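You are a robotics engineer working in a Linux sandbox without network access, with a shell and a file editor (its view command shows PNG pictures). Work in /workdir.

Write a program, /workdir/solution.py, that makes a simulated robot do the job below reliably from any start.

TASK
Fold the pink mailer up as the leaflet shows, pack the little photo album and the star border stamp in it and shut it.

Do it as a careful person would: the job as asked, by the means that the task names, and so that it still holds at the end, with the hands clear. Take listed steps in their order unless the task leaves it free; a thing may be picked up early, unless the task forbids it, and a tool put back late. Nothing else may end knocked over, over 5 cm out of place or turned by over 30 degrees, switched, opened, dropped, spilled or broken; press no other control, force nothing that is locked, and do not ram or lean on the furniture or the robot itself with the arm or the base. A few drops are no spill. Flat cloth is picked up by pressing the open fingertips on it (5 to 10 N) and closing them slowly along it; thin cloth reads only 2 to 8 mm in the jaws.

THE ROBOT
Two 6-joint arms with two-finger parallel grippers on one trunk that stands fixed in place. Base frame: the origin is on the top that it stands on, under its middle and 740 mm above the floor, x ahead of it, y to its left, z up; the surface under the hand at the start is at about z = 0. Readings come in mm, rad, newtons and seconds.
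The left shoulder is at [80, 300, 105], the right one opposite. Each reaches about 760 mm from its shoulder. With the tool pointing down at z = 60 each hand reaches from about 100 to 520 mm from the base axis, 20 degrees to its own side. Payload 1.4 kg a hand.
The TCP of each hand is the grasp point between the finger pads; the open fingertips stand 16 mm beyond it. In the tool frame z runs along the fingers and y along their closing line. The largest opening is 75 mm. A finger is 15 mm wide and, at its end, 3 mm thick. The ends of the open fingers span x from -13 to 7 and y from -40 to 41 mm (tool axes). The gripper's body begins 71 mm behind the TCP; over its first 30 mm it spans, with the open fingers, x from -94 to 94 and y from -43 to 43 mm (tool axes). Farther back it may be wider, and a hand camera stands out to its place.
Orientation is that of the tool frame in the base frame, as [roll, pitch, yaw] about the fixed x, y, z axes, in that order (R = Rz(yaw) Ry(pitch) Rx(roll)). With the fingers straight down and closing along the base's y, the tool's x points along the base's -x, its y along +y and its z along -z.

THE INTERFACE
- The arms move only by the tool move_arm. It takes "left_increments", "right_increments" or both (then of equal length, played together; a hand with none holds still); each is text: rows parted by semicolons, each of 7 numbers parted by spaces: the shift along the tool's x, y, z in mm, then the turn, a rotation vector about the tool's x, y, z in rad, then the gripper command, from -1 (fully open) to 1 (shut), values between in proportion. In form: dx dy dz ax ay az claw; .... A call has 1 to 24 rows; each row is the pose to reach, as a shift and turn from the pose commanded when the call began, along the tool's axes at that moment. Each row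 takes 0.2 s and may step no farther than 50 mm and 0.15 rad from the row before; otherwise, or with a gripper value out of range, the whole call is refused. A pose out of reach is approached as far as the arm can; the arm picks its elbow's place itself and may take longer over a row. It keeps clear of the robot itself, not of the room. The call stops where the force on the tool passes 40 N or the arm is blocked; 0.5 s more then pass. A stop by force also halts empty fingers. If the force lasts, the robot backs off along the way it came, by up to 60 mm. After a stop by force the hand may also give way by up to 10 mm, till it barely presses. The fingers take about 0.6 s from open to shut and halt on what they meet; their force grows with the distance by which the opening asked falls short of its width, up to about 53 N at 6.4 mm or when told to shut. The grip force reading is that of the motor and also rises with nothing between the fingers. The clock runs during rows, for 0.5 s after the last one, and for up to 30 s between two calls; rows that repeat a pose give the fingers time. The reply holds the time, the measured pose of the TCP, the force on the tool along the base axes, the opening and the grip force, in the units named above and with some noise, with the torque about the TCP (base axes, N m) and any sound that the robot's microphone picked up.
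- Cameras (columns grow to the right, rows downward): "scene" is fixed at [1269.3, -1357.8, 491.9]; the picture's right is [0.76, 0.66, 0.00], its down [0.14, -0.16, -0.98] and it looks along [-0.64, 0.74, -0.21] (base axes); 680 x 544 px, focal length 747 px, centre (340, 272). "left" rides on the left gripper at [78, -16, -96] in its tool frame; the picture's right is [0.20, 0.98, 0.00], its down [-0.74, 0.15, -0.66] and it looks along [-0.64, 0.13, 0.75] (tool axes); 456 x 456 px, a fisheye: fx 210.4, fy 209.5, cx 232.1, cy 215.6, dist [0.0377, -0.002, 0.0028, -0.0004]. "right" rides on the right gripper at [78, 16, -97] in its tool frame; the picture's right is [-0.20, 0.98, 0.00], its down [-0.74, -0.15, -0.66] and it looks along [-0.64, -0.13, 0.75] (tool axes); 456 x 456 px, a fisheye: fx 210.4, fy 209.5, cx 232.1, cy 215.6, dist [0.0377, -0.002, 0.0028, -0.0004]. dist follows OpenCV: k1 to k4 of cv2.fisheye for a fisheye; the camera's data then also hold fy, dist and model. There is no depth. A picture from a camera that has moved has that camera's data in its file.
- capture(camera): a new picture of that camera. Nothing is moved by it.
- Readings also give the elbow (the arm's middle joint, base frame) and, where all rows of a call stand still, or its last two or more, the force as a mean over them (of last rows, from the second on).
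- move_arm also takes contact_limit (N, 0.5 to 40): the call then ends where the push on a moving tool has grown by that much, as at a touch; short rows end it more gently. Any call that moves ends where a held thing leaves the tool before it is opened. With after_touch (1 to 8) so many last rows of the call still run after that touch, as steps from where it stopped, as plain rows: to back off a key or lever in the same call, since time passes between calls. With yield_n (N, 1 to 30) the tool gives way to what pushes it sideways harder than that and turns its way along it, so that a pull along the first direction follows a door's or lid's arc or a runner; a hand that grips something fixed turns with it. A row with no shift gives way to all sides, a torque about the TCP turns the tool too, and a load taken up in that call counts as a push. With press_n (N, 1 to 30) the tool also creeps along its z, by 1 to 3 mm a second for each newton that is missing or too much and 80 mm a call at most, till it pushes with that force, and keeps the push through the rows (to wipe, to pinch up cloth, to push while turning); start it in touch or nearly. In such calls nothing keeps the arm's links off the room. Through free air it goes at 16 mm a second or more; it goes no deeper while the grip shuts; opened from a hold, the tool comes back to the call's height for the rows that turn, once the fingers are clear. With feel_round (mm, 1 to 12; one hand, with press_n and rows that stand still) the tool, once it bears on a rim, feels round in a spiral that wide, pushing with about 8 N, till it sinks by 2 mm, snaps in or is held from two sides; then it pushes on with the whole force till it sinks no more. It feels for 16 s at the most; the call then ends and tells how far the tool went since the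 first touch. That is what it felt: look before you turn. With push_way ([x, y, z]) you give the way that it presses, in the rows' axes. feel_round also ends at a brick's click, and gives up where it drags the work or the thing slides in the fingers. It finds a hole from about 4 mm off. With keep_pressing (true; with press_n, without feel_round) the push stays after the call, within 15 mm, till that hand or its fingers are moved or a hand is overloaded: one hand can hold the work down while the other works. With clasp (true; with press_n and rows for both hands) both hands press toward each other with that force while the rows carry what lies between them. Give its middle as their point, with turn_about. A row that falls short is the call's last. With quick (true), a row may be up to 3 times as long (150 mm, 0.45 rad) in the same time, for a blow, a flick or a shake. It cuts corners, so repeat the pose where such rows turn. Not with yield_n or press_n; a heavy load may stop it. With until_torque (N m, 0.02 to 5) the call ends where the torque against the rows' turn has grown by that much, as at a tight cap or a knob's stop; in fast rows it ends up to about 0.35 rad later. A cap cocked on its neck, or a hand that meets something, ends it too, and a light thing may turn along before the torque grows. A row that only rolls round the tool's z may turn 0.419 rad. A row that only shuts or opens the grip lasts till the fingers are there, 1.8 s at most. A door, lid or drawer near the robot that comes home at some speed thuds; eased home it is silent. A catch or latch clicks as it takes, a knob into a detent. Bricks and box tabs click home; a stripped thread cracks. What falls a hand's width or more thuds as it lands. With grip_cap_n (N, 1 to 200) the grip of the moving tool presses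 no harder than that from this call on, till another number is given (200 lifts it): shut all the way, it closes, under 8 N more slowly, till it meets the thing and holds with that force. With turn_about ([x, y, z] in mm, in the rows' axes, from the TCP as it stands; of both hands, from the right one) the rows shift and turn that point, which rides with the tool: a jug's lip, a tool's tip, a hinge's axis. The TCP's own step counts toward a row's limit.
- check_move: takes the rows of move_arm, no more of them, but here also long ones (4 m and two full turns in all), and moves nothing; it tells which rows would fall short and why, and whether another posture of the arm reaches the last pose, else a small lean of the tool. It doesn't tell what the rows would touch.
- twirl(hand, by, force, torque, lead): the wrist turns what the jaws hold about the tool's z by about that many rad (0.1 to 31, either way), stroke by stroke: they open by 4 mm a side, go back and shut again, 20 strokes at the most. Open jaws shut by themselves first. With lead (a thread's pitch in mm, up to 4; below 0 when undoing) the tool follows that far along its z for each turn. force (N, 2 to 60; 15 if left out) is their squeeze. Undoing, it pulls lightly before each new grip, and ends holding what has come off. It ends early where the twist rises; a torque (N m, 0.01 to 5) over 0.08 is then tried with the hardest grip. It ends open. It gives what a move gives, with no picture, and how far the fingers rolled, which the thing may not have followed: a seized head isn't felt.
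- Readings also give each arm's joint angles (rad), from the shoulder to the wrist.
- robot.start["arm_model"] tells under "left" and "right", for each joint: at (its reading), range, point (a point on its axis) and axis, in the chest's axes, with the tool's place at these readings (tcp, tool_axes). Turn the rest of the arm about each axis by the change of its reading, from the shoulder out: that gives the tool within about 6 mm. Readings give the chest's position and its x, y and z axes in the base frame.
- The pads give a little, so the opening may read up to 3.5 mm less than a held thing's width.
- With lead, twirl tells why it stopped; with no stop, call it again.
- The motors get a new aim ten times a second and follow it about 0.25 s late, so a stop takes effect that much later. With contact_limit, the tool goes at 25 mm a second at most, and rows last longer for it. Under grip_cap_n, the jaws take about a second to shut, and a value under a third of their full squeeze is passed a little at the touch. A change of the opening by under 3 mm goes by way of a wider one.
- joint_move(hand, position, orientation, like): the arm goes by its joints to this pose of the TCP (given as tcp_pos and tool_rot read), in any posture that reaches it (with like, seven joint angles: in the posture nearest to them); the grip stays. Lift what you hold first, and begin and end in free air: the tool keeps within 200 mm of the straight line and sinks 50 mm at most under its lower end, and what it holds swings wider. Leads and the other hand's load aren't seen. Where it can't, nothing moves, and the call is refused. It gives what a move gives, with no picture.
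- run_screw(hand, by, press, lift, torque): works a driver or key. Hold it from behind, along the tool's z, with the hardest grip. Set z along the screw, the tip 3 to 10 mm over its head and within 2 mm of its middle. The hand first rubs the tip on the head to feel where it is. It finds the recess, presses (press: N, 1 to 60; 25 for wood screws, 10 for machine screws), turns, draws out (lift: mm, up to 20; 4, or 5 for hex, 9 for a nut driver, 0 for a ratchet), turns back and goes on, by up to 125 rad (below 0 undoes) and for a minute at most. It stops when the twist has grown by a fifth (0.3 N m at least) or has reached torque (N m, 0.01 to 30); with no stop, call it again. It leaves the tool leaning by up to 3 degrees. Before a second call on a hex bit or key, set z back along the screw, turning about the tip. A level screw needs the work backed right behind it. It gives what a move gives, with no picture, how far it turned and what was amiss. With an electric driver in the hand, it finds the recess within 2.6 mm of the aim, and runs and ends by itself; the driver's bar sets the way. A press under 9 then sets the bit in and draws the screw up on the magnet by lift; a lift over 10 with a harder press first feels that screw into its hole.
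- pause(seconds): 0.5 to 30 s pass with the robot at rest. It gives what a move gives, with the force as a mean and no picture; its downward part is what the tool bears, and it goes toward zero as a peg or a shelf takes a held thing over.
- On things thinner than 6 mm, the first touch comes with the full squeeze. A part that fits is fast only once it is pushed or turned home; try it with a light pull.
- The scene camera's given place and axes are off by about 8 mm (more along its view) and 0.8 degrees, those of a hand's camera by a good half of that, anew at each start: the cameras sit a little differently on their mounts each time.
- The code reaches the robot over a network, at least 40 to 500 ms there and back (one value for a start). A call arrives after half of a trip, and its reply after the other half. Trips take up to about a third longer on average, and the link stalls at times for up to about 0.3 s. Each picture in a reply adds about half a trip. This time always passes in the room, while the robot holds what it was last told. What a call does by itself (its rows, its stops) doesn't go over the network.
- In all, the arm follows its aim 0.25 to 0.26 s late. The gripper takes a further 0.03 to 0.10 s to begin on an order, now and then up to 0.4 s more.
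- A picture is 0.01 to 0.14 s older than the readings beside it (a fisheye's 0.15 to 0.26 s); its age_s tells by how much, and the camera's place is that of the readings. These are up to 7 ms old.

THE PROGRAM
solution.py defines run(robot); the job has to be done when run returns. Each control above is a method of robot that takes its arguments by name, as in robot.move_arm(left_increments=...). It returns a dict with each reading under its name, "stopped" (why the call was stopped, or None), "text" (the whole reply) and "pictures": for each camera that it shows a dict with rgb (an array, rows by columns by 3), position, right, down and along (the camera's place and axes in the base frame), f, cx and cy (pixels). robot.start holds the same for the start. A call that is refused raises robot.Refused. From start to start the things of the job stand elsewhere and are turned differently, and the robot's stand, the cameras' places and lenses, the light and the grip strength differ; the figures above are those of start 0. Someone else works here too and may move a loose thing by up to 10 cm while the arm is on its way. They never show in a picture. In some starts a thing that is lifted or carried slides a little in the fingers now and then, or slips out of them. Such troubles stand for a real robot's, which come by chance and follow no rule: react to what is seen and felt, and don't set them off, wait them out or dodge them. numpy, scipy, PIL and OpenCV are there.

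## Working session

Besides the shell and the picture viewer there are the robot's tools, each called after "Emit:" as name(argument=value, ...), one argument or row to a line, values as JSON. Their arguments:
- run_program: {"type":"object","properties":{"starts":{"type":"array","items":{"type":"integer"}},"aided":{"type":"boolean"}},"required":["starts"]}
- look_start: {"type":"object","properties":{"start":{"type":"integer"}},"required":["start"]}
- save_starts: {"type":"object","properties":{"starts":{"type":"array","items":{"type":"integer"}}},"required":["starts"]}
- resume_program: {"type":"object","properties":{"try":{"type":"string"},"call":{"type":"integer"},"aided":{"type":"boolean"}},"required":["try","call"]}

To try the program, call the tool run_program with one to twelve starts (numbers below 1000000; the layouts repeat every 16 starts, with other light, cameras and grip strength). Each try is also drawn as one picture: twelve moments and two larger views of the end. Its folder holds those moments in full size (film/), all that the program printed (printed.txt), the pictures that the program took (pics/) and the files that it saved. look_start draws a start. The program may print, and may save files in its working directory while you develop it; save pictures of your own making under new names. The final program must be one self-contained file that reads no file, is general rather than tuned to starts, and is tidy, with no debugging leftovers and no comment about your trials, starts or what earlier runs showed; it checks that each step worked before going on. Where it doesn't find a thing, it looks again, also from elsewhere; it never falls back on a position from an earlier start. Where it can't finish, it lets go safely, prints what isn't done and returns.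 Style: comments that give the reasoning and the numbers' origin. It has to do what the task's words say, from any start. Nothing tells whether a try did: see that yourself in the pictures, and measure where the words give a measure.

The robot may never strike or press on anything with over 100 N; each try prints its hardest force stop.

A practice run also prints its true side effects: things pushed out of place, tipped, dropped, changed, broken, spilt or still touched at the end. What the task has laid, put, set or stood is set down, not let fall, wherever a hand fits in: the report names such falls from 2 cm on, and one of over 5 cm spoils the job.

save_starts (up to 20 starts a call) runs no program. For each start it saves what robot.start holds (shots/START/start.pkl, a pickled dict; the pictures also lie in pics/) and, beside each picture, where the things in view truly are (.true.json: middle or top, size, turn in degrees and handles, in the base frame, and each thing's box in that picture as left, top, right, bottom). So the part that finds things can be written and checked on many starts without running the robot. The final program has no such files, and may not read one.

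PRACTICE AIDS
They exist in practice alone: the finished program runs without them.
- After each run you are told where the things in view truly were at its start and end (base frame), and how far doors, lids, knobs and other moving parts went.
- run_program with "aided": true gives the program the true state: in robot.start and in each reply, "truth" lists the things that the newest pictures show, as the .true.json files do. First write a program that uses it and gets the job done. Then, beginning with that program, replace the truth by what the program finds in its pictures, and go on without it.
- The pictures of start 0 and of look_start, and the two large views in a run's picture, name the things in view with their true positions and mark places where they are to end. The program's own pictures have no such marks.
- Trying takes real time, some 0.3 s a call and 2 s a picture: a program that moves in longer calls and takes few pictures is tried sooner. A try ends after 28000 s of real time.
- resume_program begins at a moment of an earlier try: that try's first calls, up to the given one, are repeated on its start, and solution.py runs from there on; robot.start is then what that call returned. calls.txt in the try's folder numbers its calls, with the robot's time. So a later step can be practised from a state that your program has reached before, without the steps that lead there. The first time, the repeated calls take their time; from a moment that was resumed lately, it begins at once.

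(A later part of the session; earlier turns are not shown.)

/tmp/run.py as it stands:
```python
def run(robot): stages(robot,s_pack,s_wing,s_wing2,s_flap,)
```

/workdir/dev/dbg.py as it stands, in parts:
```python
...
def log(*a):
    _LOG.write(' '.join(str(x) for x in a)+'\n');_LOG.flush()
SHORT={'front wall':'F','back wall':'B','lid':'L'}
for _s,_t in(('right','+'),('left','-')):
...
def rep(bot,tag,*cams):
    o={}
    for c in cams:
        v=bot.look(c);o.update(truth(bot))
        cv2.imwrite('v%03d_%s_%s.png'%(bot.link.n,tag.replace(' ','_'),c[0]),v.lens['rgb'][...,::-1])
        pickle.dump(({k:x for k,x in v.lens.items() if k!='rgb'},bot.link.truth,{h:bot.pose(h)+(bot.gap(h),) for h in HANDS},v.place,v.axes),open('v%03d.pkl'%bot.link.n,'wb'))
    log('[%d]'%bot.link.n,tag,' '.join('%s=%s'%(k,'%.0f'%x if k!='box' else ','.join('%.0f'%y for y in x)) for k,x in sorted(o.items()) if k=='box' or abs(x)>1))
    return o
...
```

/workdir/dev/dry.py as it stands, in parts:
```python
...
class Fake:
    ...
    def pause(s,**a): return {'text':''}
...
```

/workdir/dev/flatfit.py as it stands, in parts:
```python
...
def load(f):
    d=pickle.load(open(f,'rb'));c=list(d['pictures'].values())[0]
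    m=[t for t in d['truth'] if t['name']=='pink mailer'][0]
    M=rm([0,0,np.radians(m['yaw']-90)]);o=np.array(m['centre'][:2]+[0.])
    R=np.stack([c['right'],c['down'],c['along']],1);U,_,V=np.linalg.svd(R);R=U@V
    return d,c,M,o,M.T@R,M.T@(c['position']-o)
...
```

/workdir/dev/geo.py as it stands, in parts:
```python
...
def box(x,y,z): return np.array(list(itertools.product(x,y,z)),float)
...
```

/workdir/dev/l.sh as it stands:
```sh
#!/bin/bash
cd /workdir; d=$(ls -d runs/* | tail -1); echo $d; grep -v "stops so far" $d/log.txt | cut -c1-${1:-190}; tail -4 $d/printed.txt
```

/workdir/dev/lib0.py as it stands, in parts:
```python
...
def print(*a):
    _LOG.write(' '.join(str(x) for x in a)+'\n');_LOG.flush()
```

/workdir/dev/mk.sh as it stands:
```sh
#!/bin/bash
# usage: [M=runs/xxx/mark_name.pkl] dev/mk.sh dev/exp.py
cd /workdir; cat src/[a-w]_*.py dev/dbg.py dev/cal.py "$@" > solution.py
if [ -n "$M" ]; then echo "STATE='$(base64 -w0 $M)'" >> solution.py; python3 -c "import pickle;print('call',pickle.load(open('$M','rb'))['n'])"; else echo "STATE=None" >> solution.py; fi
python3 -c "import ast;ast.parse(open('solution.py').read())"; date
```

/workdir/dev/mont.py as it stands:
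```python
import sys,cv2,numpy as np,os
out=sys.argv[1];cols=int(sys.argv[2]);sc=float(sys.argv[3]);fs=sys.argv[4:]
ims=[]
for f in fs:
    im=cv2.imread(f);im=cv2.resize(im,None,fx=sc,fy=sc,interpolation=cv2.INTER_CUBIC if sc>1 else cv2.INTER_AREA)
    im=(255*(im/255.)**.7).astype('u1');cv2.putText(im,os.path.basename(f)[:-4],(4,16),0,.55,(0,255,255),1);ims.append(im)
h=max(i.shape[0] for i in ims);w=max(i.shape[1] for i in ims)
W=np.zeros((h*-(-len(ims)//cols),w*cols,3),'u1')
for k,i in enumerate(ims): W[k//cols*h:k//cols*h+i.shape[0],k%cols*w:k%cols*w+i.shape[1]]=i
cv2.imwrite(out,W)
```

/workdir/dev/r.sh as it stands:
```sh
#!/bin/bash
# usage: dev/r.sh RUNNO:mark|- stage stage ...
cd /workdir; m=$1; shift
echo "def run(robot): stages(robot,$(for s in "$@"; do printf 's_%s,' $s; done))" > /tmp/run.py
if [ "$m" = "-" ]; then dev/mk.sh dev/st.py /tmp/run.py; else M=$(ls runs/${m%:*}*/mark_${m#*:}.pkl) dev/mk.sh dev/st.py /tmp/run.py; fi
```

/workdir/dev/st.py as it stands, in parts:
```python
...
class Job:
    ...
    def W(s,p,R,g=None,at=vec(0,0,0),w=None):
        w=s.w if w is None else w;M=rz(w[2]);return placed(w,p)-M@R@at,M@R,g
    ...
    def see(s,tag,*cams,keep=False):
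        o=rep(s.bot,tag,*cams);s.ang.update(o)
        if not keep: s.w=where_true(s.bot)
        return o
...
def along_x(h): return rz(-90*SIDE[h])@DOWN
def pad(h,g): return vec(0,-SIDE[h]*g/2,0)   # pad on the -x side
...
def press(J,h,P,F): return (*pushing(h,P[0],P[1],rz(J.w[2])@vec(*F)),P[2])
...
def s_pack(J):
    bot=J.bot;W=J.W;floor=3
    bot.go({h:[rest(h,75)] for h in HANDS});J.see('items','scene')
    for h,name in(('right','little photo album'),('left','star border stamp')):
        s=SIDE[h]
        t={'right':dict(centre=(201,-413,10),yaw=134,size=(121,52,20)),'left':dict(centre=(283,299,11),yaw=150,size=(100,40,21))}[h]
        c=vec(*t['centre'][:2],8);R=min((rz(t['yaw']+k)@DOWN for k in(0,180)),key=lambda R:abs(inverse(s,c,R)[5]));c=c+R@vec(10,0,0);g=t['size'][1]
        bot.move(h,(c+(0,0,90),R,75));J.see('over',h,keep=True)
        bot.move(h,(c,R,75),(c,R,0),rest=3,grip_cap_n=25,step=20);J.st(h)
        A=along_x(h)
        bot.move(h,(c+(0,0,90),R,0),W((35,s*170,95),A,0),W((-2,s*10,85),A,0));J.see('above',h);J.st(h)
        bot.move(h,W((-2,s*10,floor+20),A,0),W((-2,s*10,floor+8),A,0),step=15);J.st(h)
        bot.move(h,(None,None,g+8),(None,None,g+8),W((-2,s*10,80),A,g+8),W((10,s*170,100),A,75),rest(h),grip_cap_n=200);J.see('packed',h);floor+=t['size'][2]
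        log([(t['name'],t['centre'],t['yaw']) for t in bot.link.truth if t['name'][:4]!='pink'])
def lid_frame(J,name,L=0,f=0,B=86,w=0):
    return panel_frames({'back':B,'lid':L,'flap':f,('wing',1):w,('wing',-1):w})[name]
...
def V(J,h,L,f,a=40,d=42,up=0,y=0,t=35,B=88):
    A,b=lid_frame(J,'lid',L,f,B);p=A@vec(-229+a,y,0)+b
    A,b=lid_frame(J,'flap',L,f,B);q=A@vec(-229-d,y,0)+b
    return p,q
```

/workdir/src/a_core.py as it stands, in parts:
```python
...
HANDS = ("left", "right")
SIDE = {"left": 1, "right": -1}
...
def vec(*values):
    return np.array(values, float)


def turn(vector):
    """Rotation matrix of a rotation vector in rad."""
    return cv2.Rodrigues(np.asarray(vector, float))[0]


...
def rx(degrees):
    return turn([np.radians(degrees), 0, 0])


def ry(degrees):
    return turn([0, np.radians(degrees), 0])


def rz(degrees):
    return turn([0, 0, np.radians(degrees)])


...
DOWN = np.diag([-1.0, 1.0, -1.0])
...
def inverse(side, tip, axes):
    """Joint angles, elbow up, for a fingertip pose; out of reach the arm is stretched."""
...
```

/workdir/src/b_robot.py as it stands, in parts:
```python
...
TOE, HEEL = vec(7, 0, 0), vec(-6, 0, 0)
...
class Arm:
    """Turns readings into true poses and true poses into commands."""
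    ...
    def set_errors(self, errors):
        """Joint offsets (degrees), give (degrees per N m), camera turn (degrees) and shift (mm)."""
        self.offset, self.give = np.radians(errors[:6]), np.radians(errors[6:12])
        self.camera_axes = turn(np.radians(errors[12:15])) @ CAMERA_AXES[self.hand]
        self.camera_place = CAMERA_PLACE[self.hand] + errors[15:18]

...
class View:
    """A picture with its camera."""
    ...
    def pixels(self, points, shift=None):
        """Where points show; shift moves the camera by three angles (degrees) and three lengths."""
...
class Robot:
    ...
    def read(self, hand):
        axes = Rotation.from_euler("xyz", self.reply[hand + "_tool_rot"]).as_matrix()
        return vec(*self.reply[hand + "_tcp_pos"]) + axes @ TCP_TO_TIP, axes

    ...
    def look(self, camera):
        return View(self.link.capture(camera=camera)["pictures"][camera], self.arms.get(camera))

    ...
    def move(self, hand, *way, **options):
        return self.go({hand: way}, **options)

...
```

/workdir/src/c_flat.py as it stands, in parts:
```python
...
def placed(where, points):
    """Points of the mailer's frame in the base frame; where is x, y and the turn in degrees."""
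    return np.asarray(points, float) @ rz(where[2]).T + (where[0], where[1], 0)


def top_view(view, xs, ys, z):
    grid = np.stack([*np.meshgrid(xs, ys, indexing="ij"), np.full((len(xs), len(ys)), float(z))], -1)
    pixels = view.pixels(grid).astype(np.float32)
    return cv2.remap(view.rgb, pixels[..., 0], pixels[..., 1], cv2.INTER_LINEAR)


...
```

Emit:
resume_program(
  try="040_start11",
  call=270,
  aided=true,
)

```text
start 11: the program ran to its end; ended at 409 s after 5 calls; force stops 1, the hardest at 48 N; side effects: none; picture: runs/041_start11/film.png
truly, at the start (base frame, mm): pink mailer middle [224.0, -24.0, 2.0], turned 68.0 degrees; little photo album middle [201.0, -413.0, 10.0], turned 134.0 degrees; pink mailer inside top [220.0, -22.0, 3.0], turned 68.0 degrees; star border stamp middle [283.0, 299.0, 11.0], turned 151.0 degrees; pink mailer right inner wall middle [295.0, 151.0, 2.0], turned to 0.0 degrees (shut 90.0, open 0.0); pink mailer right wall top middle [282.0, 120.0, 2.0], turned to 0.0 degrees (shut 90.0, open 0.0); pink mailer right outer wall middle [269.0, 87.0, 2.0], turned to -0.0 degrees (shut 90.0, open 0.0); pink mailer right front ear middle [345.0, 45.0, 2.0], turned to -0.0 degrees (shut 90.0, open 0.0); pink mailer right back ear middle [185.0, 111.0, 2.0], turned to 0.0 degrees (shut 90.0, open 0.0); pink mailer left inner wall middle [152.0, -199.0, 2.0], turned to 0.0 degrees (shut 90.0, open 0.0); pink mailer left wall top middle [165.0, -167.0, 2.0], turned to 0.0 degrees (shut 90.0, open 0.0); pink mailer left front ear middle [262.0, -158.0, 2.0], turned to -0.0 degrees (shut 90.0, open 0.0); pink mailer right lid wing middle [100.0, 135.0, 2.0], turned to 0.0 degrees (shut 90.0, open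 0.0); pink mailer left outer wall middle [178.0, -135.0, 2.0], turned to -0.0 degrees (shut 90.0, open 0.0); pink mailer front wall middle [305.0, -57.0, 2.0], turned to 0.0 degrees (shut 90.0, open 0.0); pink mailer back wall middle [142.0, 10.0, 2.0], turned to -0.0 degrees (shut 90.0, open 0.0)
truly, at the end (base frame, mm): pink mailer middle [279.0, 23.0, 2.0], turned 86.0 degrees; little photo album middle [200.0, -413.0, 10.0], turned 134.0 degrees; pink mailer inside top [275.0, 23.0, 3.0], turned 86.0 degrees; star border stamp middle [283.0, 299.0, 11.0], turned 150.0 degrees; pink mailer right lid wing middle [221.0, 127.0, 120.0], turned to 1.0 degrees (shut 90.0, open 0.0); pink mailer right wall top middle [284.0, 108.0, 65.0], turned to 87.4 degrees (shut 90.0, open 0.0); pink mailer right outer wall middle [284.0, 111.0, 33.0], turned to 89.5 degrees (shut 90.0, open 0.0); pink mailer right inner wall middle [284.0, 104.0, 34.0], turned to 91.9 degrees (shut 90.0, open 0.0); pink mailer right back ear middle [251.0, 110.0, 33.0], turned to 89.5 degrees (shut 90.0, open 0.0); pink mailer lid middle [215.0, 27.0, 119.0], turned to 0.4 degrees (shut 90.0, open 0.0); pink mailer tuck flap middle [210.0, 27.0, 202.0], turned to -0.0 degrees (shut 90.0, open 0.0); pink mailer front wall middle [339.0, 19.0, 33.0], turned to 83.8 degrees (shut 90.0, open 0.0); pink mailer back wall middle [220.0, 27.0, 33.0], turned to 86.0 degrees (shut 90.0, open 0.0); pink mailer left lid wing middle [209.0, -73.0, 120.0], turned to 0.2 degrees (shut 90.0, open 0.0); pink mailer left back ear middle [240.0, -60.0, 33.0], turned to 89.5 degrees (shut 90.0, open 0.0); pink mailer left outer wall middle [273.0, -65.0, 33.0], turned to 89.6 degrees (shut 90.0, open 0.0)
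truly, parts that move: pink mailer right inner wall turns from 90 (shut) to 0 (open) degrees: 0 at the start, 0 to 93.3 on the way, 91.9 at the end; pink mailer right wall top turns from 90 (shut) to 0 (open) degrees: 0 at the start, 0 to 90.1 on the way, 87.4 at the end; pink mailer right outer wall turns from 90 (shut) to 0 (open) degrees: -0 at the start, -0 to 90.4 on the way, 89.5 at the end; pink mailer right front ear turns from 90 (shut) to 0 (open) degrees: -0 at the start, -0 to -0 on the way, -0 at the end; pink mailer right back ear turns from 90 (shut) to 0 (open) degrees: 0 at the start, 0 to 90 on the way, 89.5 at the end; pink mailer left inner wall turns from 90 (shut) to 0 (open) degrees: 0 at the start, 0 to 108.2 on the way, 98.1 at the end; pink mailer left wall top turns from 90 (shut) to 0 (open) degrees: 0 at the start, 0 to 91.4 on the way, 81.2 at the end; pink mailer left front ear turns from 90 (shut) to 0 (open) degrees: -0 at the start, -0 to 145.8 on the way, 89.5 at the end
```

```bash
cd /workdir && sed -i "s/if k=='box' or abs(x)>1))/if k=='box' or abs(x)>1 and not (k[:-1] in('fe','be','in','out','top') and abs(x-90)<3.5 and o.get('out'+k[-1],90)>80)))/" dev/dbg.py; dev/l.sh 170 | sed -E 's/ (fe|be|out|in|top)[+-]=[0-9]+//g'
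```

```text
runs/041_start11
== s_pack
[272] items box=279,23,2,-4,0
[274] over B=86 F=84 box=279,23,2,-4,0
   [275] stopped in row 6 (right hand): the force on the tool passed its limit at 48 N (the readings are from after the stop); the commanded pose is now the measured one
FAIL Failed('cut short') [('s_pack', 707), ('move', 269), ('go', 241)]
```

```bash
cd /workdir && python3 dev/mont.py m.png 2 1 runs/041*/v274_over_r.png $(ls runs/041*/film/* | tail -1); python3 - <<'E'
exec(open('/workdir/dev/geo.py').read())
d=pickle.load(open(glob.glob('/workdir/runs/041*/v274.pkl')[0],'rb'))
print(d[2]['right'],[t for t in d[1] if 'album' in t['name']])
st=pickle.load(open(glob.glob('/workdir/runs/040*/mark_seat2.pkl')[0],'rb'));a=Arm('right');a.set_errors(st['calx'][18:36]);print(np.round(st['calx'],2).tolist())
v=View({**d[0],'rgb':np.zeros((456,456,3))},a)
print(v.pixels(placed((201,-413,134),box((-60.5,60.5),(-26,26),(0,20)))))
E
```

```text
(array([ 194.2, -407.9,   97. ]), array([[-0.7,  0.7,  0. ],
       [ 0.7,  0.7, -0. ],
       [-0. , -0. , -1. ]]), 74.6) [{'name': 'little photo album', 'centre': [201.0, -413.0, 10.0], 'size': [121.0, 52.0, 20.0], 'yaw': 134.0, 'tilt': 0, 'foot_top_z': [0.0, 20.0]}]
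[-0.2, -0.0, -0.15, 0.58, 1.06, 1.26, -0.0, 0.06, 0.03, 0.19, 0.02, 0.0, -0.1, 0.19, -0.04, 0.84, -3.21, 3.51, -1.39, 1.66, -1.21, 1.9, -0.02, -4.51, -0.0, -0.06, 0.07, -0.12, 0.01, -0.0, -0.53, 0.97, -0.18, -2.05, 0.29, 1.31, 223.96, -23.99, -22.49]
[[264.7 193.2]
 [266.9 203.2]
 [222.4 200.1]
 [221.8 210.4]
 [248.6  89.2]
 [250.4  91.8]
 [194.3 100.6]
 [190.7 104.4]]
```

View /workdir/m.png

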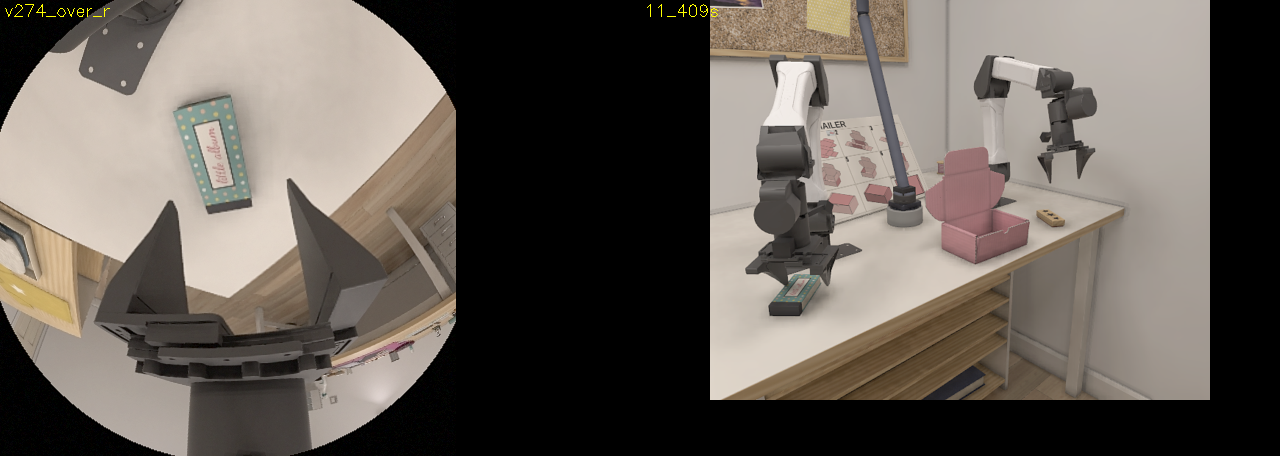

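```bash
cd /workdir && cat > /tmp/t.py <<'E'
exec(open('/workdir/dev/geo.py').read())
T=[];names=set()
for n in range(16):
    st=pickle.load(open(f'shots/{n}/start.pkl','rb'));th={}
    for c in('scene','left','right'):
        for t in json.load(open(f'shots/{n}/pics/000_{c}.true.json'))['things']: th[t['name']]=t
    names|={k for k in th if 'pink' not in k}
    print(n,*[(k[:5],[int(x) for x in th[k]['centre'][:2]],int(th[k]['yaw'])) for k in('pink mailer','little photo album','star border stamp') if k in th],[ [int(x) for x in st[h+'_tcp_pos']] for h in HANDS])
    T.append(cv2.resize(st['pictures']['scene']['rgb'][...,::-1],(400,320),interpolation=cv2.INTER_AREA)[50:])
print(names)
cv2.imwrite('m.png',np.vstack([np.hstack(T[i:i+4]) for i in range(0,16,4)]))
E
python3 /tmp/t.py
```

```text
0 ('pink ', [248, -33], 71) ('littl', [157, -425], -87) ('star ', [177, 250], 84) [[399, 297, 132], [136, -559, 125]]
1 ('pink ', [255, -159], 79) ('littl', [223, -599], 69) ('star ', [173, 73], 14) [[397, 297, 133], [397, -297, 131]]
2 ('pink ', [234, -24], 107) ('littl', [291, -365], 150) ('star ', [289, 268], 61) [[398, 297, 137], [398, -297, 130]]
3 ('pink ', [232, 129], 123) ('littl', [251, -261], 31) ('star ', [209, 427], 45) [[171, 534, 132], [398, -297, 130]]
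4 ('pink ', [256, 240], 93) ('littl', [266, -198], 48) ('star ', [156, 486], 178) [[397, 297, 133], [397, -297, 132]]
5 ('pink ', [170, 29], 101) ('littl', [253, -409], 131) ('star ', [274, 353], -29) [[399, 297, 109], [266, -465, 130]]
6 ('pink ', [246, -171], 80) ('littl', [334, -546], -24) ('star ', [223, 124], -39) [[398, 297, 133], [158, -539, 131]]
7 ('pink ', [187, 49], 111) ('littl', [185, -390], -99) ('star ', [189, 399], -89) [[232, 499, 132], [288, -438, 131]]
8 ('pink ', [295, -117], 69) ('littl', [102, -598], -101) ('star ', [251, 150], -120) [[398, 297, 131], [399, -297, 130]]
9 ('pink ', [245, 202], 128) ('littl', [215, -214], -5) ('star ', [284, 495], -146) [[158, 539, 132], [397, -297, 130]]
10 ('pink ', [304, -202], 99) ('littl', [218, -629], -162) ('star ', [324, 240], 154) [[398, 297, 140], [398, -297, 130]]
11 ('pink ', [224, -24], 68) ('littl', [201, -413], 134) ('star ', [283, 299], 151) [[399, 297, 131], [232, -498, 131]]
12 ('pink ', [187, 78], 82) ('littl', [278, -270], 125) ('star ', [216, 357], -156) [[398, 297, 132], [397, -297, 131]]
13 ('pink ', [271, 178], 76) ('littl', [266, -150], -7) ('star ', [58, 536], -148) [[399, 297, 115], [397, -297, 130]]
14 ('pink ', [237, 231], 73) ('littl', [293, -120], 34) ('star ', [158, 500], 0) [[398, 296, 135], [398, -297, 130]]
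15 ('pink ', [238, 141], 73) ('littl', [134, -119], 152) ('star ', [252, 544], 62) [[399, 297, 116], [398, -297, 131]]
{'star border stamp', 'little photo album', 'folded cream baby top', 'cream keepsake tray', 'folded blue baby top'}
```

View /workdir/m.png

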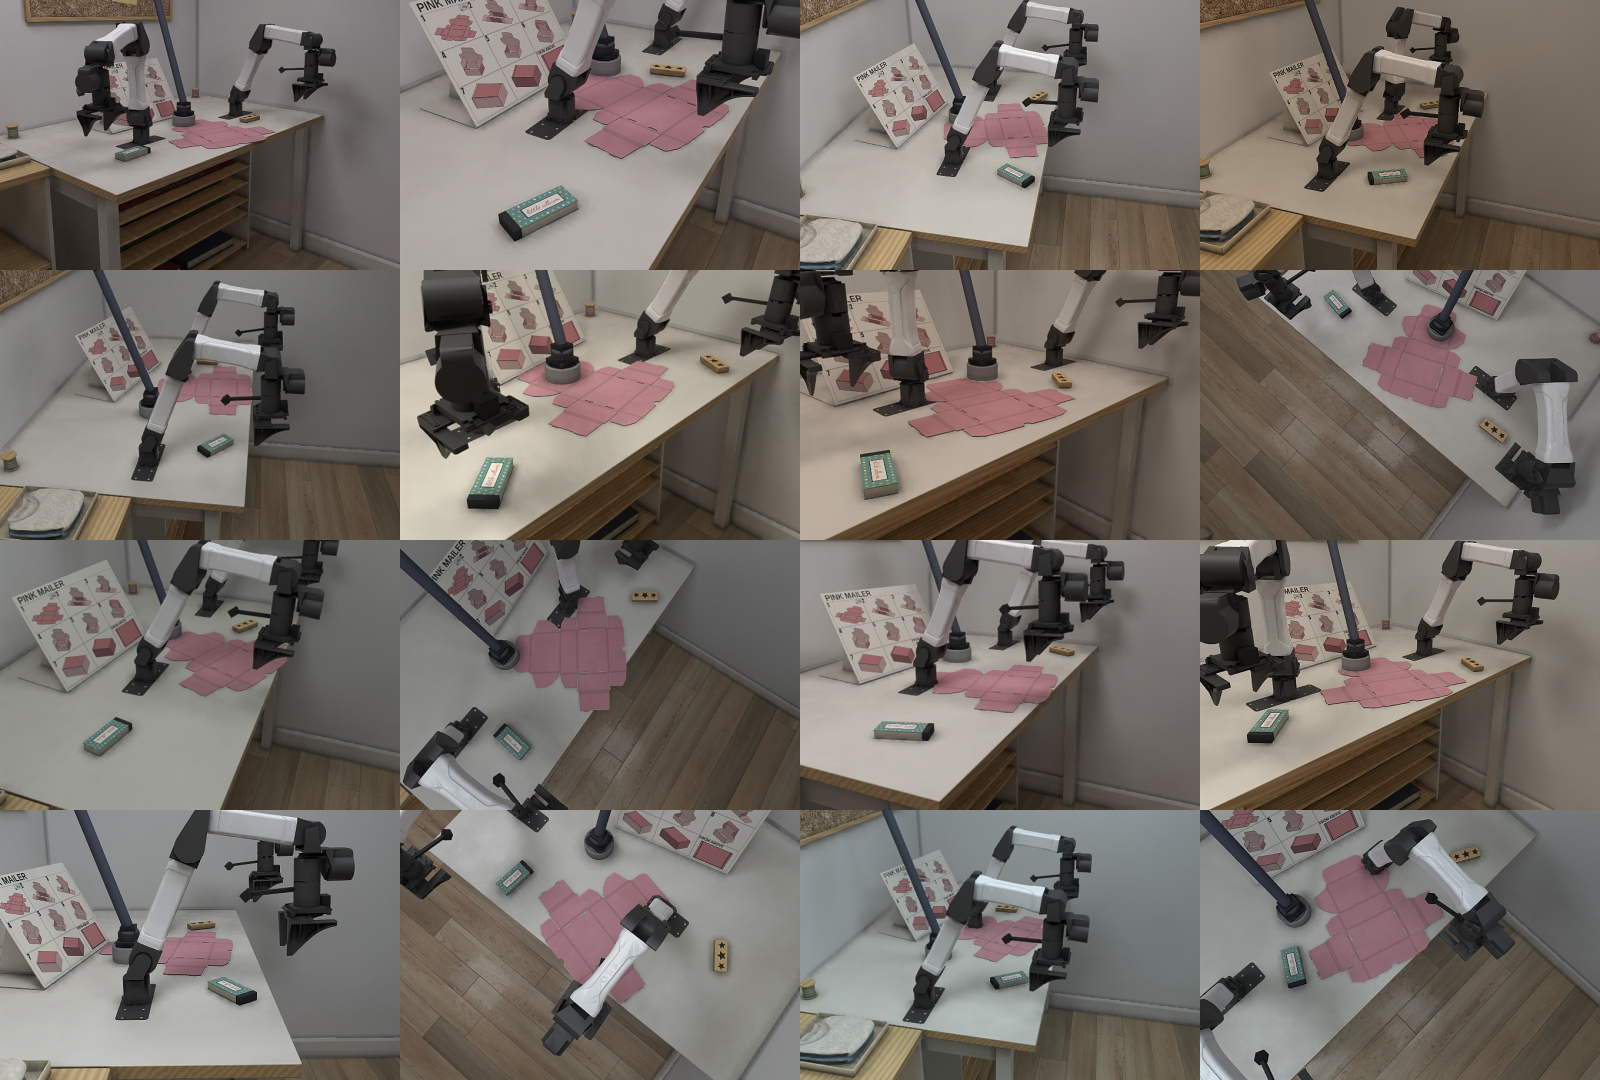

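```bash
cd /workdir && cat > /tmp/t.py <<'E'
exec(open('/workdir/dev/geo.py').read())
T=[]
for n,c,k in((0,'right','little'),(7,'right','little'),(5,'right','little'),(10,'left','star'),(2,'left','star'),(11,'left','star')):
    st=pickle.load(open(f'shots/{n}/start.pkl','rb'));v=View(st['pictures'][c],Arm(c))
    t=[t for t in json.load(open(f'shots/{n}/pics/000_{c}.true.json'))['things'] if t['name'].startswith(k)][0]
    g=np.stack([*np.meshgrid(np.arange(-90,90,.4),np.arange(55,-55,-.4)),np.full((275,450),20.5)],-1)
    p=v.pixels(placed((*t['centre'][:2],t['yaw']),g)).astype(np.float32)
    T.append(cv2.remap(v.lens['rgb'][...,::-1].copy(),p[...,0],p[...,1],cv2.INTER_CUBIC))
cv2.imwrite('m.png',np.vstack([np.hstack(T[i:i+3]) for i in(0,3)]))
E
python3 /tmp/t.py
```

```text
(no output)
```

View /workdir/m.png

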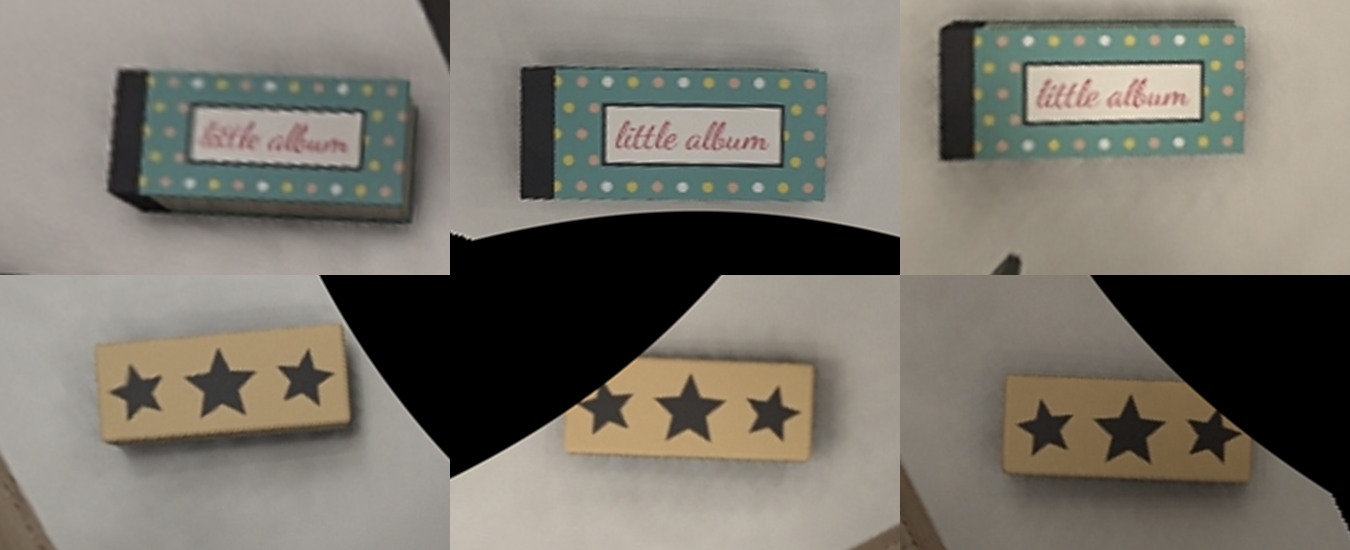

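```bash
cd /workdir && cat > src/e_items.py <<'E'


# ---------------------------------------------------------------- the things to pack

class Item:
    """A flat block, known by its size in mm and the patches of colour on its top."""

    def __init__(self, name, size, patches):
        self.name, self.size, self.patches = name, size, patches

    def painted(self, angle, cell):
        """Its top view on a pale table; a patch is its middle's x, its length and width, and its colour."""
        half = abs(rz(angle)[:2, :2]) @ self.size[:2] / 2 + 8
        xs, ys = (cell * np.arange(-int(h / cell), int(h / cell) + 1) for h in half)
        x, y = np.moveaxis(np.stack(np.meshgrid(xs, ys, indexing="ij"), -1) @ rz(angle)[:2, :2], -1, 0)
        rgb = np.full((*x.shape, 3), 165.0)
        for middle, length, width, colour in self.patches:
            cover = np.clip(np.minimum(length / 2 - abs(x - middle), width / 2 - abs(y)) / cell + 0.5, 0, 1)
            rgb += cover[..., None] * (colour - rgb)
        return rgb

    def match(self, view, xs, ys, angles):
        cell, seen = xs[1] - xs[0], contrasts(top_view(view, xs, ys, self.size[2]))
        best = -1, None
        for angle in angles:
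            model = contrasts(self.painted(angle, cell))
            _, score, _, (j, i) = cv2.minMaxLoc(cv2.matchTemplate(seen, model, cv2.TM_CCOEFF_NORMED))
            if score > best[0]:
                best = score, vec(xs[i + model.shape[0] // 2], ys[j + model.shape[1] // 2], angle)
        return best

    def search(self, view):
        """How well it matches at best (1 is perfectly), and where: x, y and turn."""
        x, y, angle = self.match(view, np.arange(-110, 540, 3), np.arange(-840, 780, 3), range(0, 360, 8))[1]
        near = np.arange(-85, 86)
        return self.match(view, x + near, y + near, angle + np.arange(-6, 7))


def contrasts(rgb):
    """Brightness and two colour differences as logarithms, so that light and colour cast only add to them."""
    mix = np.float32([[0.3, 3, 0], [0.4, -3, 3], [0.3, 0, -3]])
    return cv2.GaussianBlur(np.log(np.float32(rgb) + 40) @ mix, (0, 0), 0.7)


ALBUM = Item("album", vec(121, 52, 20),
             [(0, 121, 52, (85, 125, 120)), (-53.5, 14, 52, (40, 38, 40)), (8, 68, 22, (170, 155, 150))])
STAMP = Item("stamp", vec(100, 40, 21),
             [(0, 100, 40, (170, 140, 95)), *((x, size, size, (60, 57, 55)) for x, size in ((-34, 13), (0, 16), (34, 13)))])
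E
cat > /tmp/t.py <<'E'
exec(open('/workdir/dev/geo.py').read())
import time
for n in range(16):
    st=pickle.load(open(f'shots/{n}/start.pkl','rb'));th={};o=[]
    for c in('scene','left','right'):
        for t in json.load(open(f'shots/{n}/pics/000_{c}.true.json'))['things']: th[t['name'].split()[-1]]=t
    for it in(ALBUM,STAMP):
      for c in('scene','left','right'):
        v=View(st['pictures'][c],Arm(c) if c!='scene' else None);t0=time.time()
        sc,w=it.search(v);t=th[it.name];e=np.linalg.norm(w[:2]-t['centre'][:2])
        o.append('%s%s %.2f %3d'%(it.name[0],c[0],sc,e)+('/%+d'%((w[2]-t['yaw']+90)%180-90) if e<90 else ' --'))
    print(n,' | '.join(o))
print(time.time()-t0)
E
python3 /tmp/t.py
```

```text
0 as 0.51 102 -- | al 0.32 677 -- | ar 0.75  13/-1 | ss 0.54 325 -- | sl 0.42 253 -- | sr 0.38 939 --
1 as 0.73  11/+0 | al 0.27 1093 -- | ar 0.33 253 -- | ss 0.46  48/+26 | sl 0.48 355 -- | sr 0.41 356 --
2 as 0.67   7/+0 | al 0.25 837 -- | ar 0.50   9/+4 | ss 0.52  30/+1 | sl 0.51  38/+3 | sr 0.41 430 --
3 as 0.75  11/-1 | al 0.26 955 -- | ar 0.28 471 -- | ss 0.42 997 -- | sl 0.64  12/-3 | sr 0.41 786 --
4 as 0.65  15/+1 | al 0.35 618 -- | ar 0.25  47/-48 | ss 0.61  49/-9 | sl 0.39 460 -- | sr 0.38 853 --
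5 as 0.65   5/-1 | al 0.24 860 -- | ar 0.84  22/+1 | ss 0.59  23/-2 | sl 0.41 155 -- | sr 0.42 662 --
6 as 0.82  16/+1 | al 0.28 1037 -- | ar 0.64   9/+4 | ss 0.67  25/-2 | sl 0.43 289 -- | sr 0.40 647 --
7 as 0.73  17/-2 | al 0.30 1022 -- | ar 0.51   4/+9 | ss 0.81  12/+2 | sl 0.82   5/+3 | sr 0.40 680 --
8 as 0.74  10/+1 | al 0.33 773 -- | ar 0.32 355 -- | ss 0.54   1/-3 | sl 0.42 249 -- | sr 0.36 637 --
9 as 0.82  15/-1 | al 0.25 648 -- | ar 0.29 521 -- | ss 0.82  19/+1 | sl 0.56  14/+0 | sr 0.40 610 --
10 as 0.61  33/-4 | al 0.25 1094 -- | ar 0.35 212 -- | ss 0.48 117 -- | sl 0.70  11/+5 | sr 0.42 650 --
11 as 0.65  15/+0 | al 0.25 991 -- | ar 0.85  17/-2 | ss 0.56  96 -- | sl 0.45 141 -- | sr 0.37 829 --
12 as 0.65  34/+0 | al 0.23 914 -- | ar 0.24  59/+55 | ss 0.44 128 -- | sl 0.38 318 -- | sr 0.41 495 --
13 as 0.79   7/-1 | al 0.32 580 -- | ar 0.29 503 -- | ss 0.85  16/+0 | sl 0.39 560 -- | sr 0.40 707 --
14 as 0.58  10/+1 | al 0.27 416 -- | ar 0.28 628 -- | ss 0.49  30/-30 | sl 0.42 463 -- | sr 0.48 975 --
15 as 0.79   8/+2 | al 0.32 534 -- | ar 0.28 667 -- | ss 0.81  15/+0 | sl 0.37 469 -- | sr 0.39 651 --
0.6550247669219971
```

```bash
cd /workdir && python3 - <<'E'
s=open('dev/st.py').read()
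a=s.index("    for h,name in(('right','little");b=s.index("        bot.move(h,(c,R,75),(c,R,0)")
s=s[:a]+'''    for h,it,w in(('right',ALBUM,(201,-413,134)),('left',STAMP,(283,299,150))):
        s=SIDE[h];g=it.size[1]
        for z in(90,40,0):
            c=vec(*w[:2],8);R=min((rz(w[2]+k)@DOWN for k in(0,180)),key=lambda R:abs(inverse(s,c,R)[5]));c=c+R@vec(10,0,0)
            if z: bot.move(h,(c+(0,0,z),R,75));sc,w=it.search(bot.look(h));log(it.name,sc,w)
'''+s[b:].replace("floor+=t['size'][2]","floor+=it.size[2]")
open('dev/st.py','w').write(s)
E
dev/r.sh 040:seat2 pack wing wing2 flap
```

```text
call 270
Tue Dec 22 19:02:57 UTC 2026
```

Emit:
resume_program(
  try="040_start11",
  call=270,
  aided=true,
)

```text
start 11: the program ran to its end; ended at 534 s after 84 calls; force stops 0; side effects: swap box left roll is still touched; picture: runs/042_start11/film.png
truly, at the start (base frame, mm): pink mailer middle [224.0, -24.0, 2.0], turned 68.0 degrees; little photo album middle [201.0, -413.0, 10.0], turned 134.0 degrees; pink mailer inside top [220.0, -22.0, 3.0], turned 68.0 degrees; star border stamp middle [283.0, 299.0, 11.0], turned 151.0 degrees; pink mailer right inner wall middle [295.0, 151.0, 2.0], turned to 0.0 degrees (shut 90.0, open 0.0); pink mailer right wall top middle [282.0, 120.0, 2.0], turned to 0.0 degrees (shut 90.0, open 0.0); pink mailer right outer wall middle [269.0, 87.0, 2.0], turned to -0.0 degrees (shut 90.0, open 0.0); pink mailer right front ear middle [345.0, 45.0, 2.0], turned to -0.0 degrees (shut 90.0, open 0.0); pink mailer right back ear middle [185.0, 111.0, 2.0], turned to 0.0 degrees (shut 90.0, open 0.0); pink mailer left inner wall middle [152.0, -199.0, 2.0], turned to 0.0 degrees (shut 90.0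, open 0.0); pink mailer left wall top middle [165.0, -167.0, 2.0], turned to 0.0 degrees (shut 90.0, open 0.0); pink mailer left front ear middle [262.0, -158.0, 2.0], turned to -0.0 degrees (shut 90.0, open 0.0); pink mailer right lid wing middle [100.0, 135.0, 2.0], turned to 0.0 degrees (shut 90.0, open 0.0); pink mailer left outer wall middle [178.0, -135.0, 2.0], turned to -0.0 degrees (shut 90.0, open 0.0); pink mailer front wall middle [305.0, -57.0, 2.0], turned to 0.0 degrees (shut 90.0, open 0.0); pink mailer back wall middle [142.0, 10.0, 2.0], turned to -0.0 degrees (shut 90.0, open 0.0)
truly, at the end (base frame, mm): pink mailer middle [257.0, -2.0, 2.0], turned 104.0 degrees; little photo album middle [255.0, 0.0, 13.0], turned -76.0 degrees; pink mailer inside top [253.0, -3.0, 3.0], turned 104.0 degrees; star border stamp middle [270.0, 256.0, 20.0], turned 159.0 degrees; pink mailer left wall top middle [277.0, -84.0, 65.0], turned to 81.3 degrees (shut 90.0, open 0.0); pink mailer left inner wall middle [276.0, -80.0, 35.0], turned to 98.0 degrees (shut 90.0, open 0.0); pink mailer left outer wall middle [278.0, -87.0, 33.0], turned to 90.1 degrees (shut 90.0, open 0.0); pink mailer left front ear middle [311.0, -76.0, 34.0], turned to 89.6 degrees (shut 90.0, open 0.0); pink mailer left back ear middle [244.0, -92.0, 33.0], turned to 89.6 degrees (shut 90.0, open 0.0); pink mailer left lid wing middle [235.0, -83.0, 121.0], turned to 97.3 degrees (shut 90.0, open 0.0); pink mailer tuck flap middle [209.0, -13.0, 196.0], turned to 40.1 degrees (shut 90.0, open 0.0); pink mailer front wall middle [315.0, 13.0, 33.0], turned to 83.7 degrees (shut 90.0, open 0.0); pink mailer lid middle [195.0, -17.0, 119.0], turned to 1.3 degrees (shut 90.0, open 0.0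); pink mailer back wall middle [200.0, -15.0, 33.0], turned to 85.9 degrees (shut 90.0, open 0.0); pink mailer right lid wing middle [200.0, 62.0, 121.0], turned to 93.8 degrees (shut 90.0, open 0.0); pink mailer right wall top middle [237.0, 81.0, 65.0], turned to 87.4 degrees (shut 90.0, open 0.0)
truly, parts that move: pink mailer right inner wall turns from 90 (shut) to 0 (open) degrees: 0 at the start, 0 to 91.9 on the way, 91.9 at the end; pink mailer right wall top turns from 90 (shut) to 0 (open) degrees: 0 at the start, 0 to 87.4 on the way, 87.4 at the end; pink mailer right outer wall turns from 90 (shut) to 0 (open) degrees: -0 at the start, -0 to 89.5 on the way, 89.5 at the end; pink mailer right front ear turns from 90 (shut) to 0 (open) degrees: -0 at the start, -0 to 89.4 on the way, 89.4 at the end; pink mailer right back ear turns from 90 (shut) to 0 (open) degrees: 0 at the start, 0 to 89.5 on the way, 89.5 at the end; pink mailer left inner wall turns from 90 (shut) to 0 (open) degrees: 0 at the start, 0 to 98.1 on the way, 98 at the end; pink mailer left wall top turns from 90 (shut) to 0 (open) degrees: 0 at the start, 0 to 81.3 on the way, 81.3 at the end; pink mailer left front ear turns from 90 (shut) to 0 (open) degrees: -0 at the start, -0 to 89.8 on the way, 89.6 at the end
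```

```bash
cd /workdir && dev/l.sh 170 | sed -E 's/ (fe|be|out|in|top)[+-]=[0-9]+//g'
```

```text
runs/042_start11
== s_pack
[272] items box=279,23,2,-4,0
album 0.8492681384086609 [ 190. -426.  134.]
album 0.7157506942749023 [ 188. -426.  134.]
     r [ -65.7 -447.4    7.6] err [ 1.2  0.2 -0.4] rot [0.1 0.3 0.1] F [-1.7  0.7  0.9] gap 51.6
[280] above B=86 F=84 box=279,23,2,-4,0
     r [-0.  -8.4 84.9] err [ 1.9  1.6 -0.1] rot [ 0.3 -0.   0.4] F [-1.9 -3.8 -1.2] gap 51.6
     r [ -1.5 -10.4  10.9] err [ 0.5 -0.4 -0.1] rot [0.2 0.1 0.1] F [0. 1. 1.] gap 51.6
[283] packed box=279,23,2,-4,0
[('little photo album', [278.0, 25.0, 13.0], -93.0), ('star border stamp', [283.0, 299.0, 11.0], 150.0)]
stamp 0.8392531275749207 [279. 305. 330.]
stamp 0.6788248419761658 [269. 279. 154.]
     l [-38.7 257.4   8. ] err [-1.6 -1.   0. ] rot [-0.3  0.1  0.2] F [ 0.1 -0.2  1.3] gap 0.0
[290] above B=86 F=84 box=279,23,2,-4,0
     l [-2.9 10.4 83.7] err [-0.9  0.3 -1.3] rot [-0.3  0.2 -0.3] F [-1.5  2.4 -1.1] gap 0.0
     l [-2.3  9.3 33. ] err [-0.3 -0.7  2. ] rot [-0.   0.2 -0. ] F [ 0.3 -0.5  0.6] gap 0.0
[293] packed box=279,23,2,-4,0
[('little photo album', [278.0, 25.0, 13.0], -93.0), ('star border stamp', [270.0, 256.0, 20.0], 159.0)]
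MARK pack 293
== s_wing
[296] held B=86 box=278,22,2,-4,0 tuck flap=1
     l [-69.5  36.4 195.7] err [-0.3  0.3  0.2] rot [-0.   0.2 -0.1] F [-1.  -0.2 -1.1] gap 2.1
[299] behind B=86 box=278,22,2,-4,0 tuck flap=1
     r [ -51.  -119.   124.9] err [-5.2 -3.  -4.2] rot [-0.9  1.5 -0. ] F [-2.9 -2.9 -0.9] gap 0.0
[302] w35 B=86 L=-1 box=284,24,2,-3,0 w-=13
     l [-66.4  37.  195.7] err [2.8 0.9 0.2] rot [ 0.2 -0.6  0.3] F [-0.   1.9 -0.9] gap 2.0
     r [-24.9 -85.7 126. ] err [-2.9 -4.8 -4.7] rot [-1.7  0.5 -0.4] F [-2.2 -3.6 -2. ] gap 0.0
[305] w95 B=86 F=84 L=-1 box=285,25,2,-3,0 w-=82
     l [-65.6  36.9 195.8] err [3.6 0.9 0.3] rot [ 0.3 -0.7  0.6] F [-0.1  1.  -0.2] gap 2.0
     r [-46.2 -37.4 125.8] err [ 6.7 -1.7 -2.7] rot [-0.9 -1.5 -0.5] F [2.9 0.  2. ] gap 0.0
[308] w170 B=86 F=84 box=282,24,2,-4,0 tuck flap=1 w-=163
     l [-67.4  36.9 195.9] err [1.8 0.8 0.4] rot [ 0.1 -0.2  0.2] F [-0.5  1.6 -0.4] gap 2.0
[312] free B=86 box=281,23,2,-4,0 tuck flap=1 w-=97
[316] let go box=281,23,2,-4,0 tuck flap=1 w-=97
MARK wing 316
== s_wing2
[319] held B=86 L=-1 box=281,24,2,-3,0 tuck flap=1 w-=97
     r [-71.6 -35.  196.4] err [-1.  -0.3  0.9] rot [-0.3 -0.1 -0. ] F [ 1.5 -0.1  0.9] gap 2.2
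[322] behind B=86 L=-1 box=281,24,2,-3,0 tuck flap=1 w-=97
     l [-53.8 117.3 123.7] err [-8.   1.3 -5.3] rot [0.8 2.3 0.2] F [-2.8  0.6 -0.5] gap 0.1
[325] w35 B=86 box=285,22,2,-4,0 w+=12 w-=97
     r [-68.5 -35.3 196.6] err [ 2.1 -0.6  1.2] rot [-0.4 -0.7 -0.9] F [ 0.8 -1.7  0.3] gap 2.2
     l [-24.1  87.2 126.9] err [-2.1  6.3 -3.8] rot [2.  0.8 0.6] F [-2.8  1.6 -2.2] gap 0.1
[328] w95 B=86 F=84 L=-1 box=288,20,2,-5,0 w+=81 w-=97
     r [-66.3 -35.7 196.6] err [ 4.3 -1.   1.2] rot [-0.4 -1.1 -1.5] F [ 1.3 -1.  -0.3] gap 2.2
     l [-47.9  38.5 127.1] err [ 5.1  2.8 -1.5] rot [ 0.7 -1.6  0.1] F [2.4 1.1 0.7] gap 0.1
[331] w170 B=86 F=84 box=281,24,2,-4,0 tuck flap=1 w+=158 w-=97
     r [-70.4 -35.4 196.4] err [ 0.2 -0.6  0.9] rot [-0.2 -0.  -0.3] F [-0.1  0.4  1.7] gap 1.7
[335] free B=86 box=281,24,2,-3,0 tuck flap=1 w+=94 w-=97
[339] let go B=86 F=84 box=281,24,2,-3,0 tuck flap=1 w+=94 w-=97
MARK wing2 339
== s_flap
[342] held B=86 F=84 L=-1 box=281,24,2,-3,0 tuck flap=1 w+=94 w-=97
     l [-70.5  -8.6 195. ] err [-0.4  1.4 -0.5] rot [ 0.  -0.2 -0.1] F [ 0.4 -0.2  0.2] gap 2.2
[345] carried B=86 F=84 box=257,-2,2,14,0 w+=94 w-=97
     l [-67.6  -9.2 196.9] err [-0.7 -0.6  1.8] rot [-0.2 -0.1 -0.5] F [0.6 0.8 2.4] gap 1.9
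     r [  0.3 -88.1  64.8] err [-3.3  9.6 10.2] rot [ 3.4  1.3 -0.5] F [ 0.1 -0.8  8.7] gap 0.1
[350] turned B=86 F=84 L=4 box=256,-2,2,14,0 tuck flap=80 w+=94 w-=97
     l [-45.1 -11.1 177.5] err [ 1.7 -1.1  0.5] rot [-0.4 -1.   0.6] F [1.7 0.4 0.5] gap 2.3
[354] free B=86 F=84 L=1 box=257,-2,2,14,0 tuck flap=40 w+=94 w-=97
MARK flap 354
```

```bash
cd /workdir && ls runs/042*/pics | head -40 | tr '\n' ' '; sed -n 12,20p runs/042*/calls.txt | cut -c1-150
```

```text
314_left.json 314_left.png 316_scene.json 316_scene.png 318_right.json 318_right.png 320_right.json 320_right.png 324_right.json 324_right.png 328_right.json 328_right.png 330_left.json 330_left.png 332_left.json 332_left.png 335_left.json 335_left.png 338_left.json 338_left.png 341_left.json 341_left.png 342_right.json 342_right.png 344_left.json 344_left.png 345_right.json 345_right.png 347_right.json 347_right.png 348_scene.json 348_scene.png 350_right.json 350_right.png 351_scene.json 351_scene.png 353_right.json 353_right.png 354_scene.json 354_scene.png 12 13.4 s capture
13 16.3 s move_arm
14 16.4 s capture
15 18.7 s move_arm
16 18.9 s capture
17 21.4 s move_arm
18 21.5 s capture
19 24.7 s move_arm
20 24.8 s capture
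```

```bash
cd /workdir && python3 - <<'E'
s=open('dev/dbg.py').read()
s=s.replace("'lid':'L'}","'lid':'L','tuck flap':'f'}")
open('dev/dbg.py','w').write(s)
s=open('dev/st.py').read()
s=s.replace("sc,w=it.search(bot.look(h));log(it.name,sc,w)","v=bot.look(h);sc,w=it.search(v);log(it.name,sc,w,[(t['centre'],t['yaw']) for t in bot.link.truth if it.name in t['name']]);cv2.imwrite('i%d.png'%bot.link.n,v.lens['rgb'][...,::-1])")
s=s[:s.index("def V(J")]+'''def V(J,h,L,f,a=40,d=42,up=0,y=0,t=35,B=90):
    A,b=lid_frame(J,'lid',L,f,B);p=A@vec(-229+a,y,0)+b
    A,b=lid_frame(J,'flap',L,f,B);q=A@vec(-229-d,y,0)+b
    M=ry(np.degrees(np.arctan2(p[2]-q[2],q[0]-p[0])))
    return J.W((p+q)/2+M@vec(0,0,up),M@rx(-t*SIDE[h])@along_x(h),np.linalg.norm(p-q),TOE)
def s_close(J,h='left',o='right'):
    bot=J.bot;W=J.W;s=SIDE[h]
    bot.move(h,V(J,h,0,45,30,45,up=40,y=90,B=86),V(J,h,0,45,30,45,up=25,B=86),V(J,h,0,45,30,45,up=3,B=86));J.see('on',h,'scene',keep=True)
    bot.move(h,*[V(J,h,0,f,35,44,B=88) for f in(60,75,90,105,115)],step=12);J.see('115',h,'scene',keep=True);J.st(h)
    for Ls in((10,20),(30,40),(50,57)):
        bot.move(h,*[V(J,h,L,118) for L in Ls],step=12);J.see('L%d'%Ls[-1],h,'scene',keep=True);J.st(h)
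    bot.move(h,V(J,h,64,115,d=38),V(J,h,73,105,a=34,d=24),step=8);J.see('in',h,'scene',keep=True);J.st(h)
    R=ry(-12)@rx(-30*s)@along_x(h)
    def P(L): A,b=lid_frame(J,'lid',L,0,90);return W(A@vec(-229+22,0,0)+b,R,40,TOE+pad(h,40))
    bot.move(h,P(80),P(90),step=6);J.see('90',h,'scene',keep=True);J.st(h)
    bot.move(h,press(J,h,P(92),(0,0,-6)),step=4);J.see('home',h,'scene',keep=True);J.st(h)
    bot.move(h,P(75),P(50),step=6);J.see('free',h,'scene',keep=True)
    bot.link.pause(seconds=10);J.see('later',h,'scene',keep=True)
'''
open('dev/st.py','w').write(s)
E
dev/r.sh 042:flap close; python3 dev/dry.py
```

```text
call 354
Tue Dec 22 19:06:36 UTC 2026
== s_close
[355] s_close 2 mast (-34, 'left', 'j5', 16)
```

```bash
cd /workdir && python3 - <<'E'
s=open('dev/st.py').read()
s=s.replace("""M=ry(np.degrees(np.arctan2(p[2]-q[2],q[0]-p[0])))
    return J.W((p+q)/2+M@vec(0,0,up),M@rx(-t*SIDE[h])@along_x(h),np.linalg.norm(p-q),TOE)""","""M=ry(max(-35,np.degrees(np.arctan2(p[2]-q[2],q[0]-p[0]))));g=np.linalg.norm(p-q)
    return J.W(q+M@vec(0,0,up),M@rx(-t*SIDE[h])@along_x(h),g,TOE-pad(h,g))""")
open('dev/st.py','w').write(s)
E
dev/r.sh 042:flap close; python3 dev/dry.py
```

```text
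call 354
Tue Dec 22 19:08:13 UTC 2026
== s_close
```

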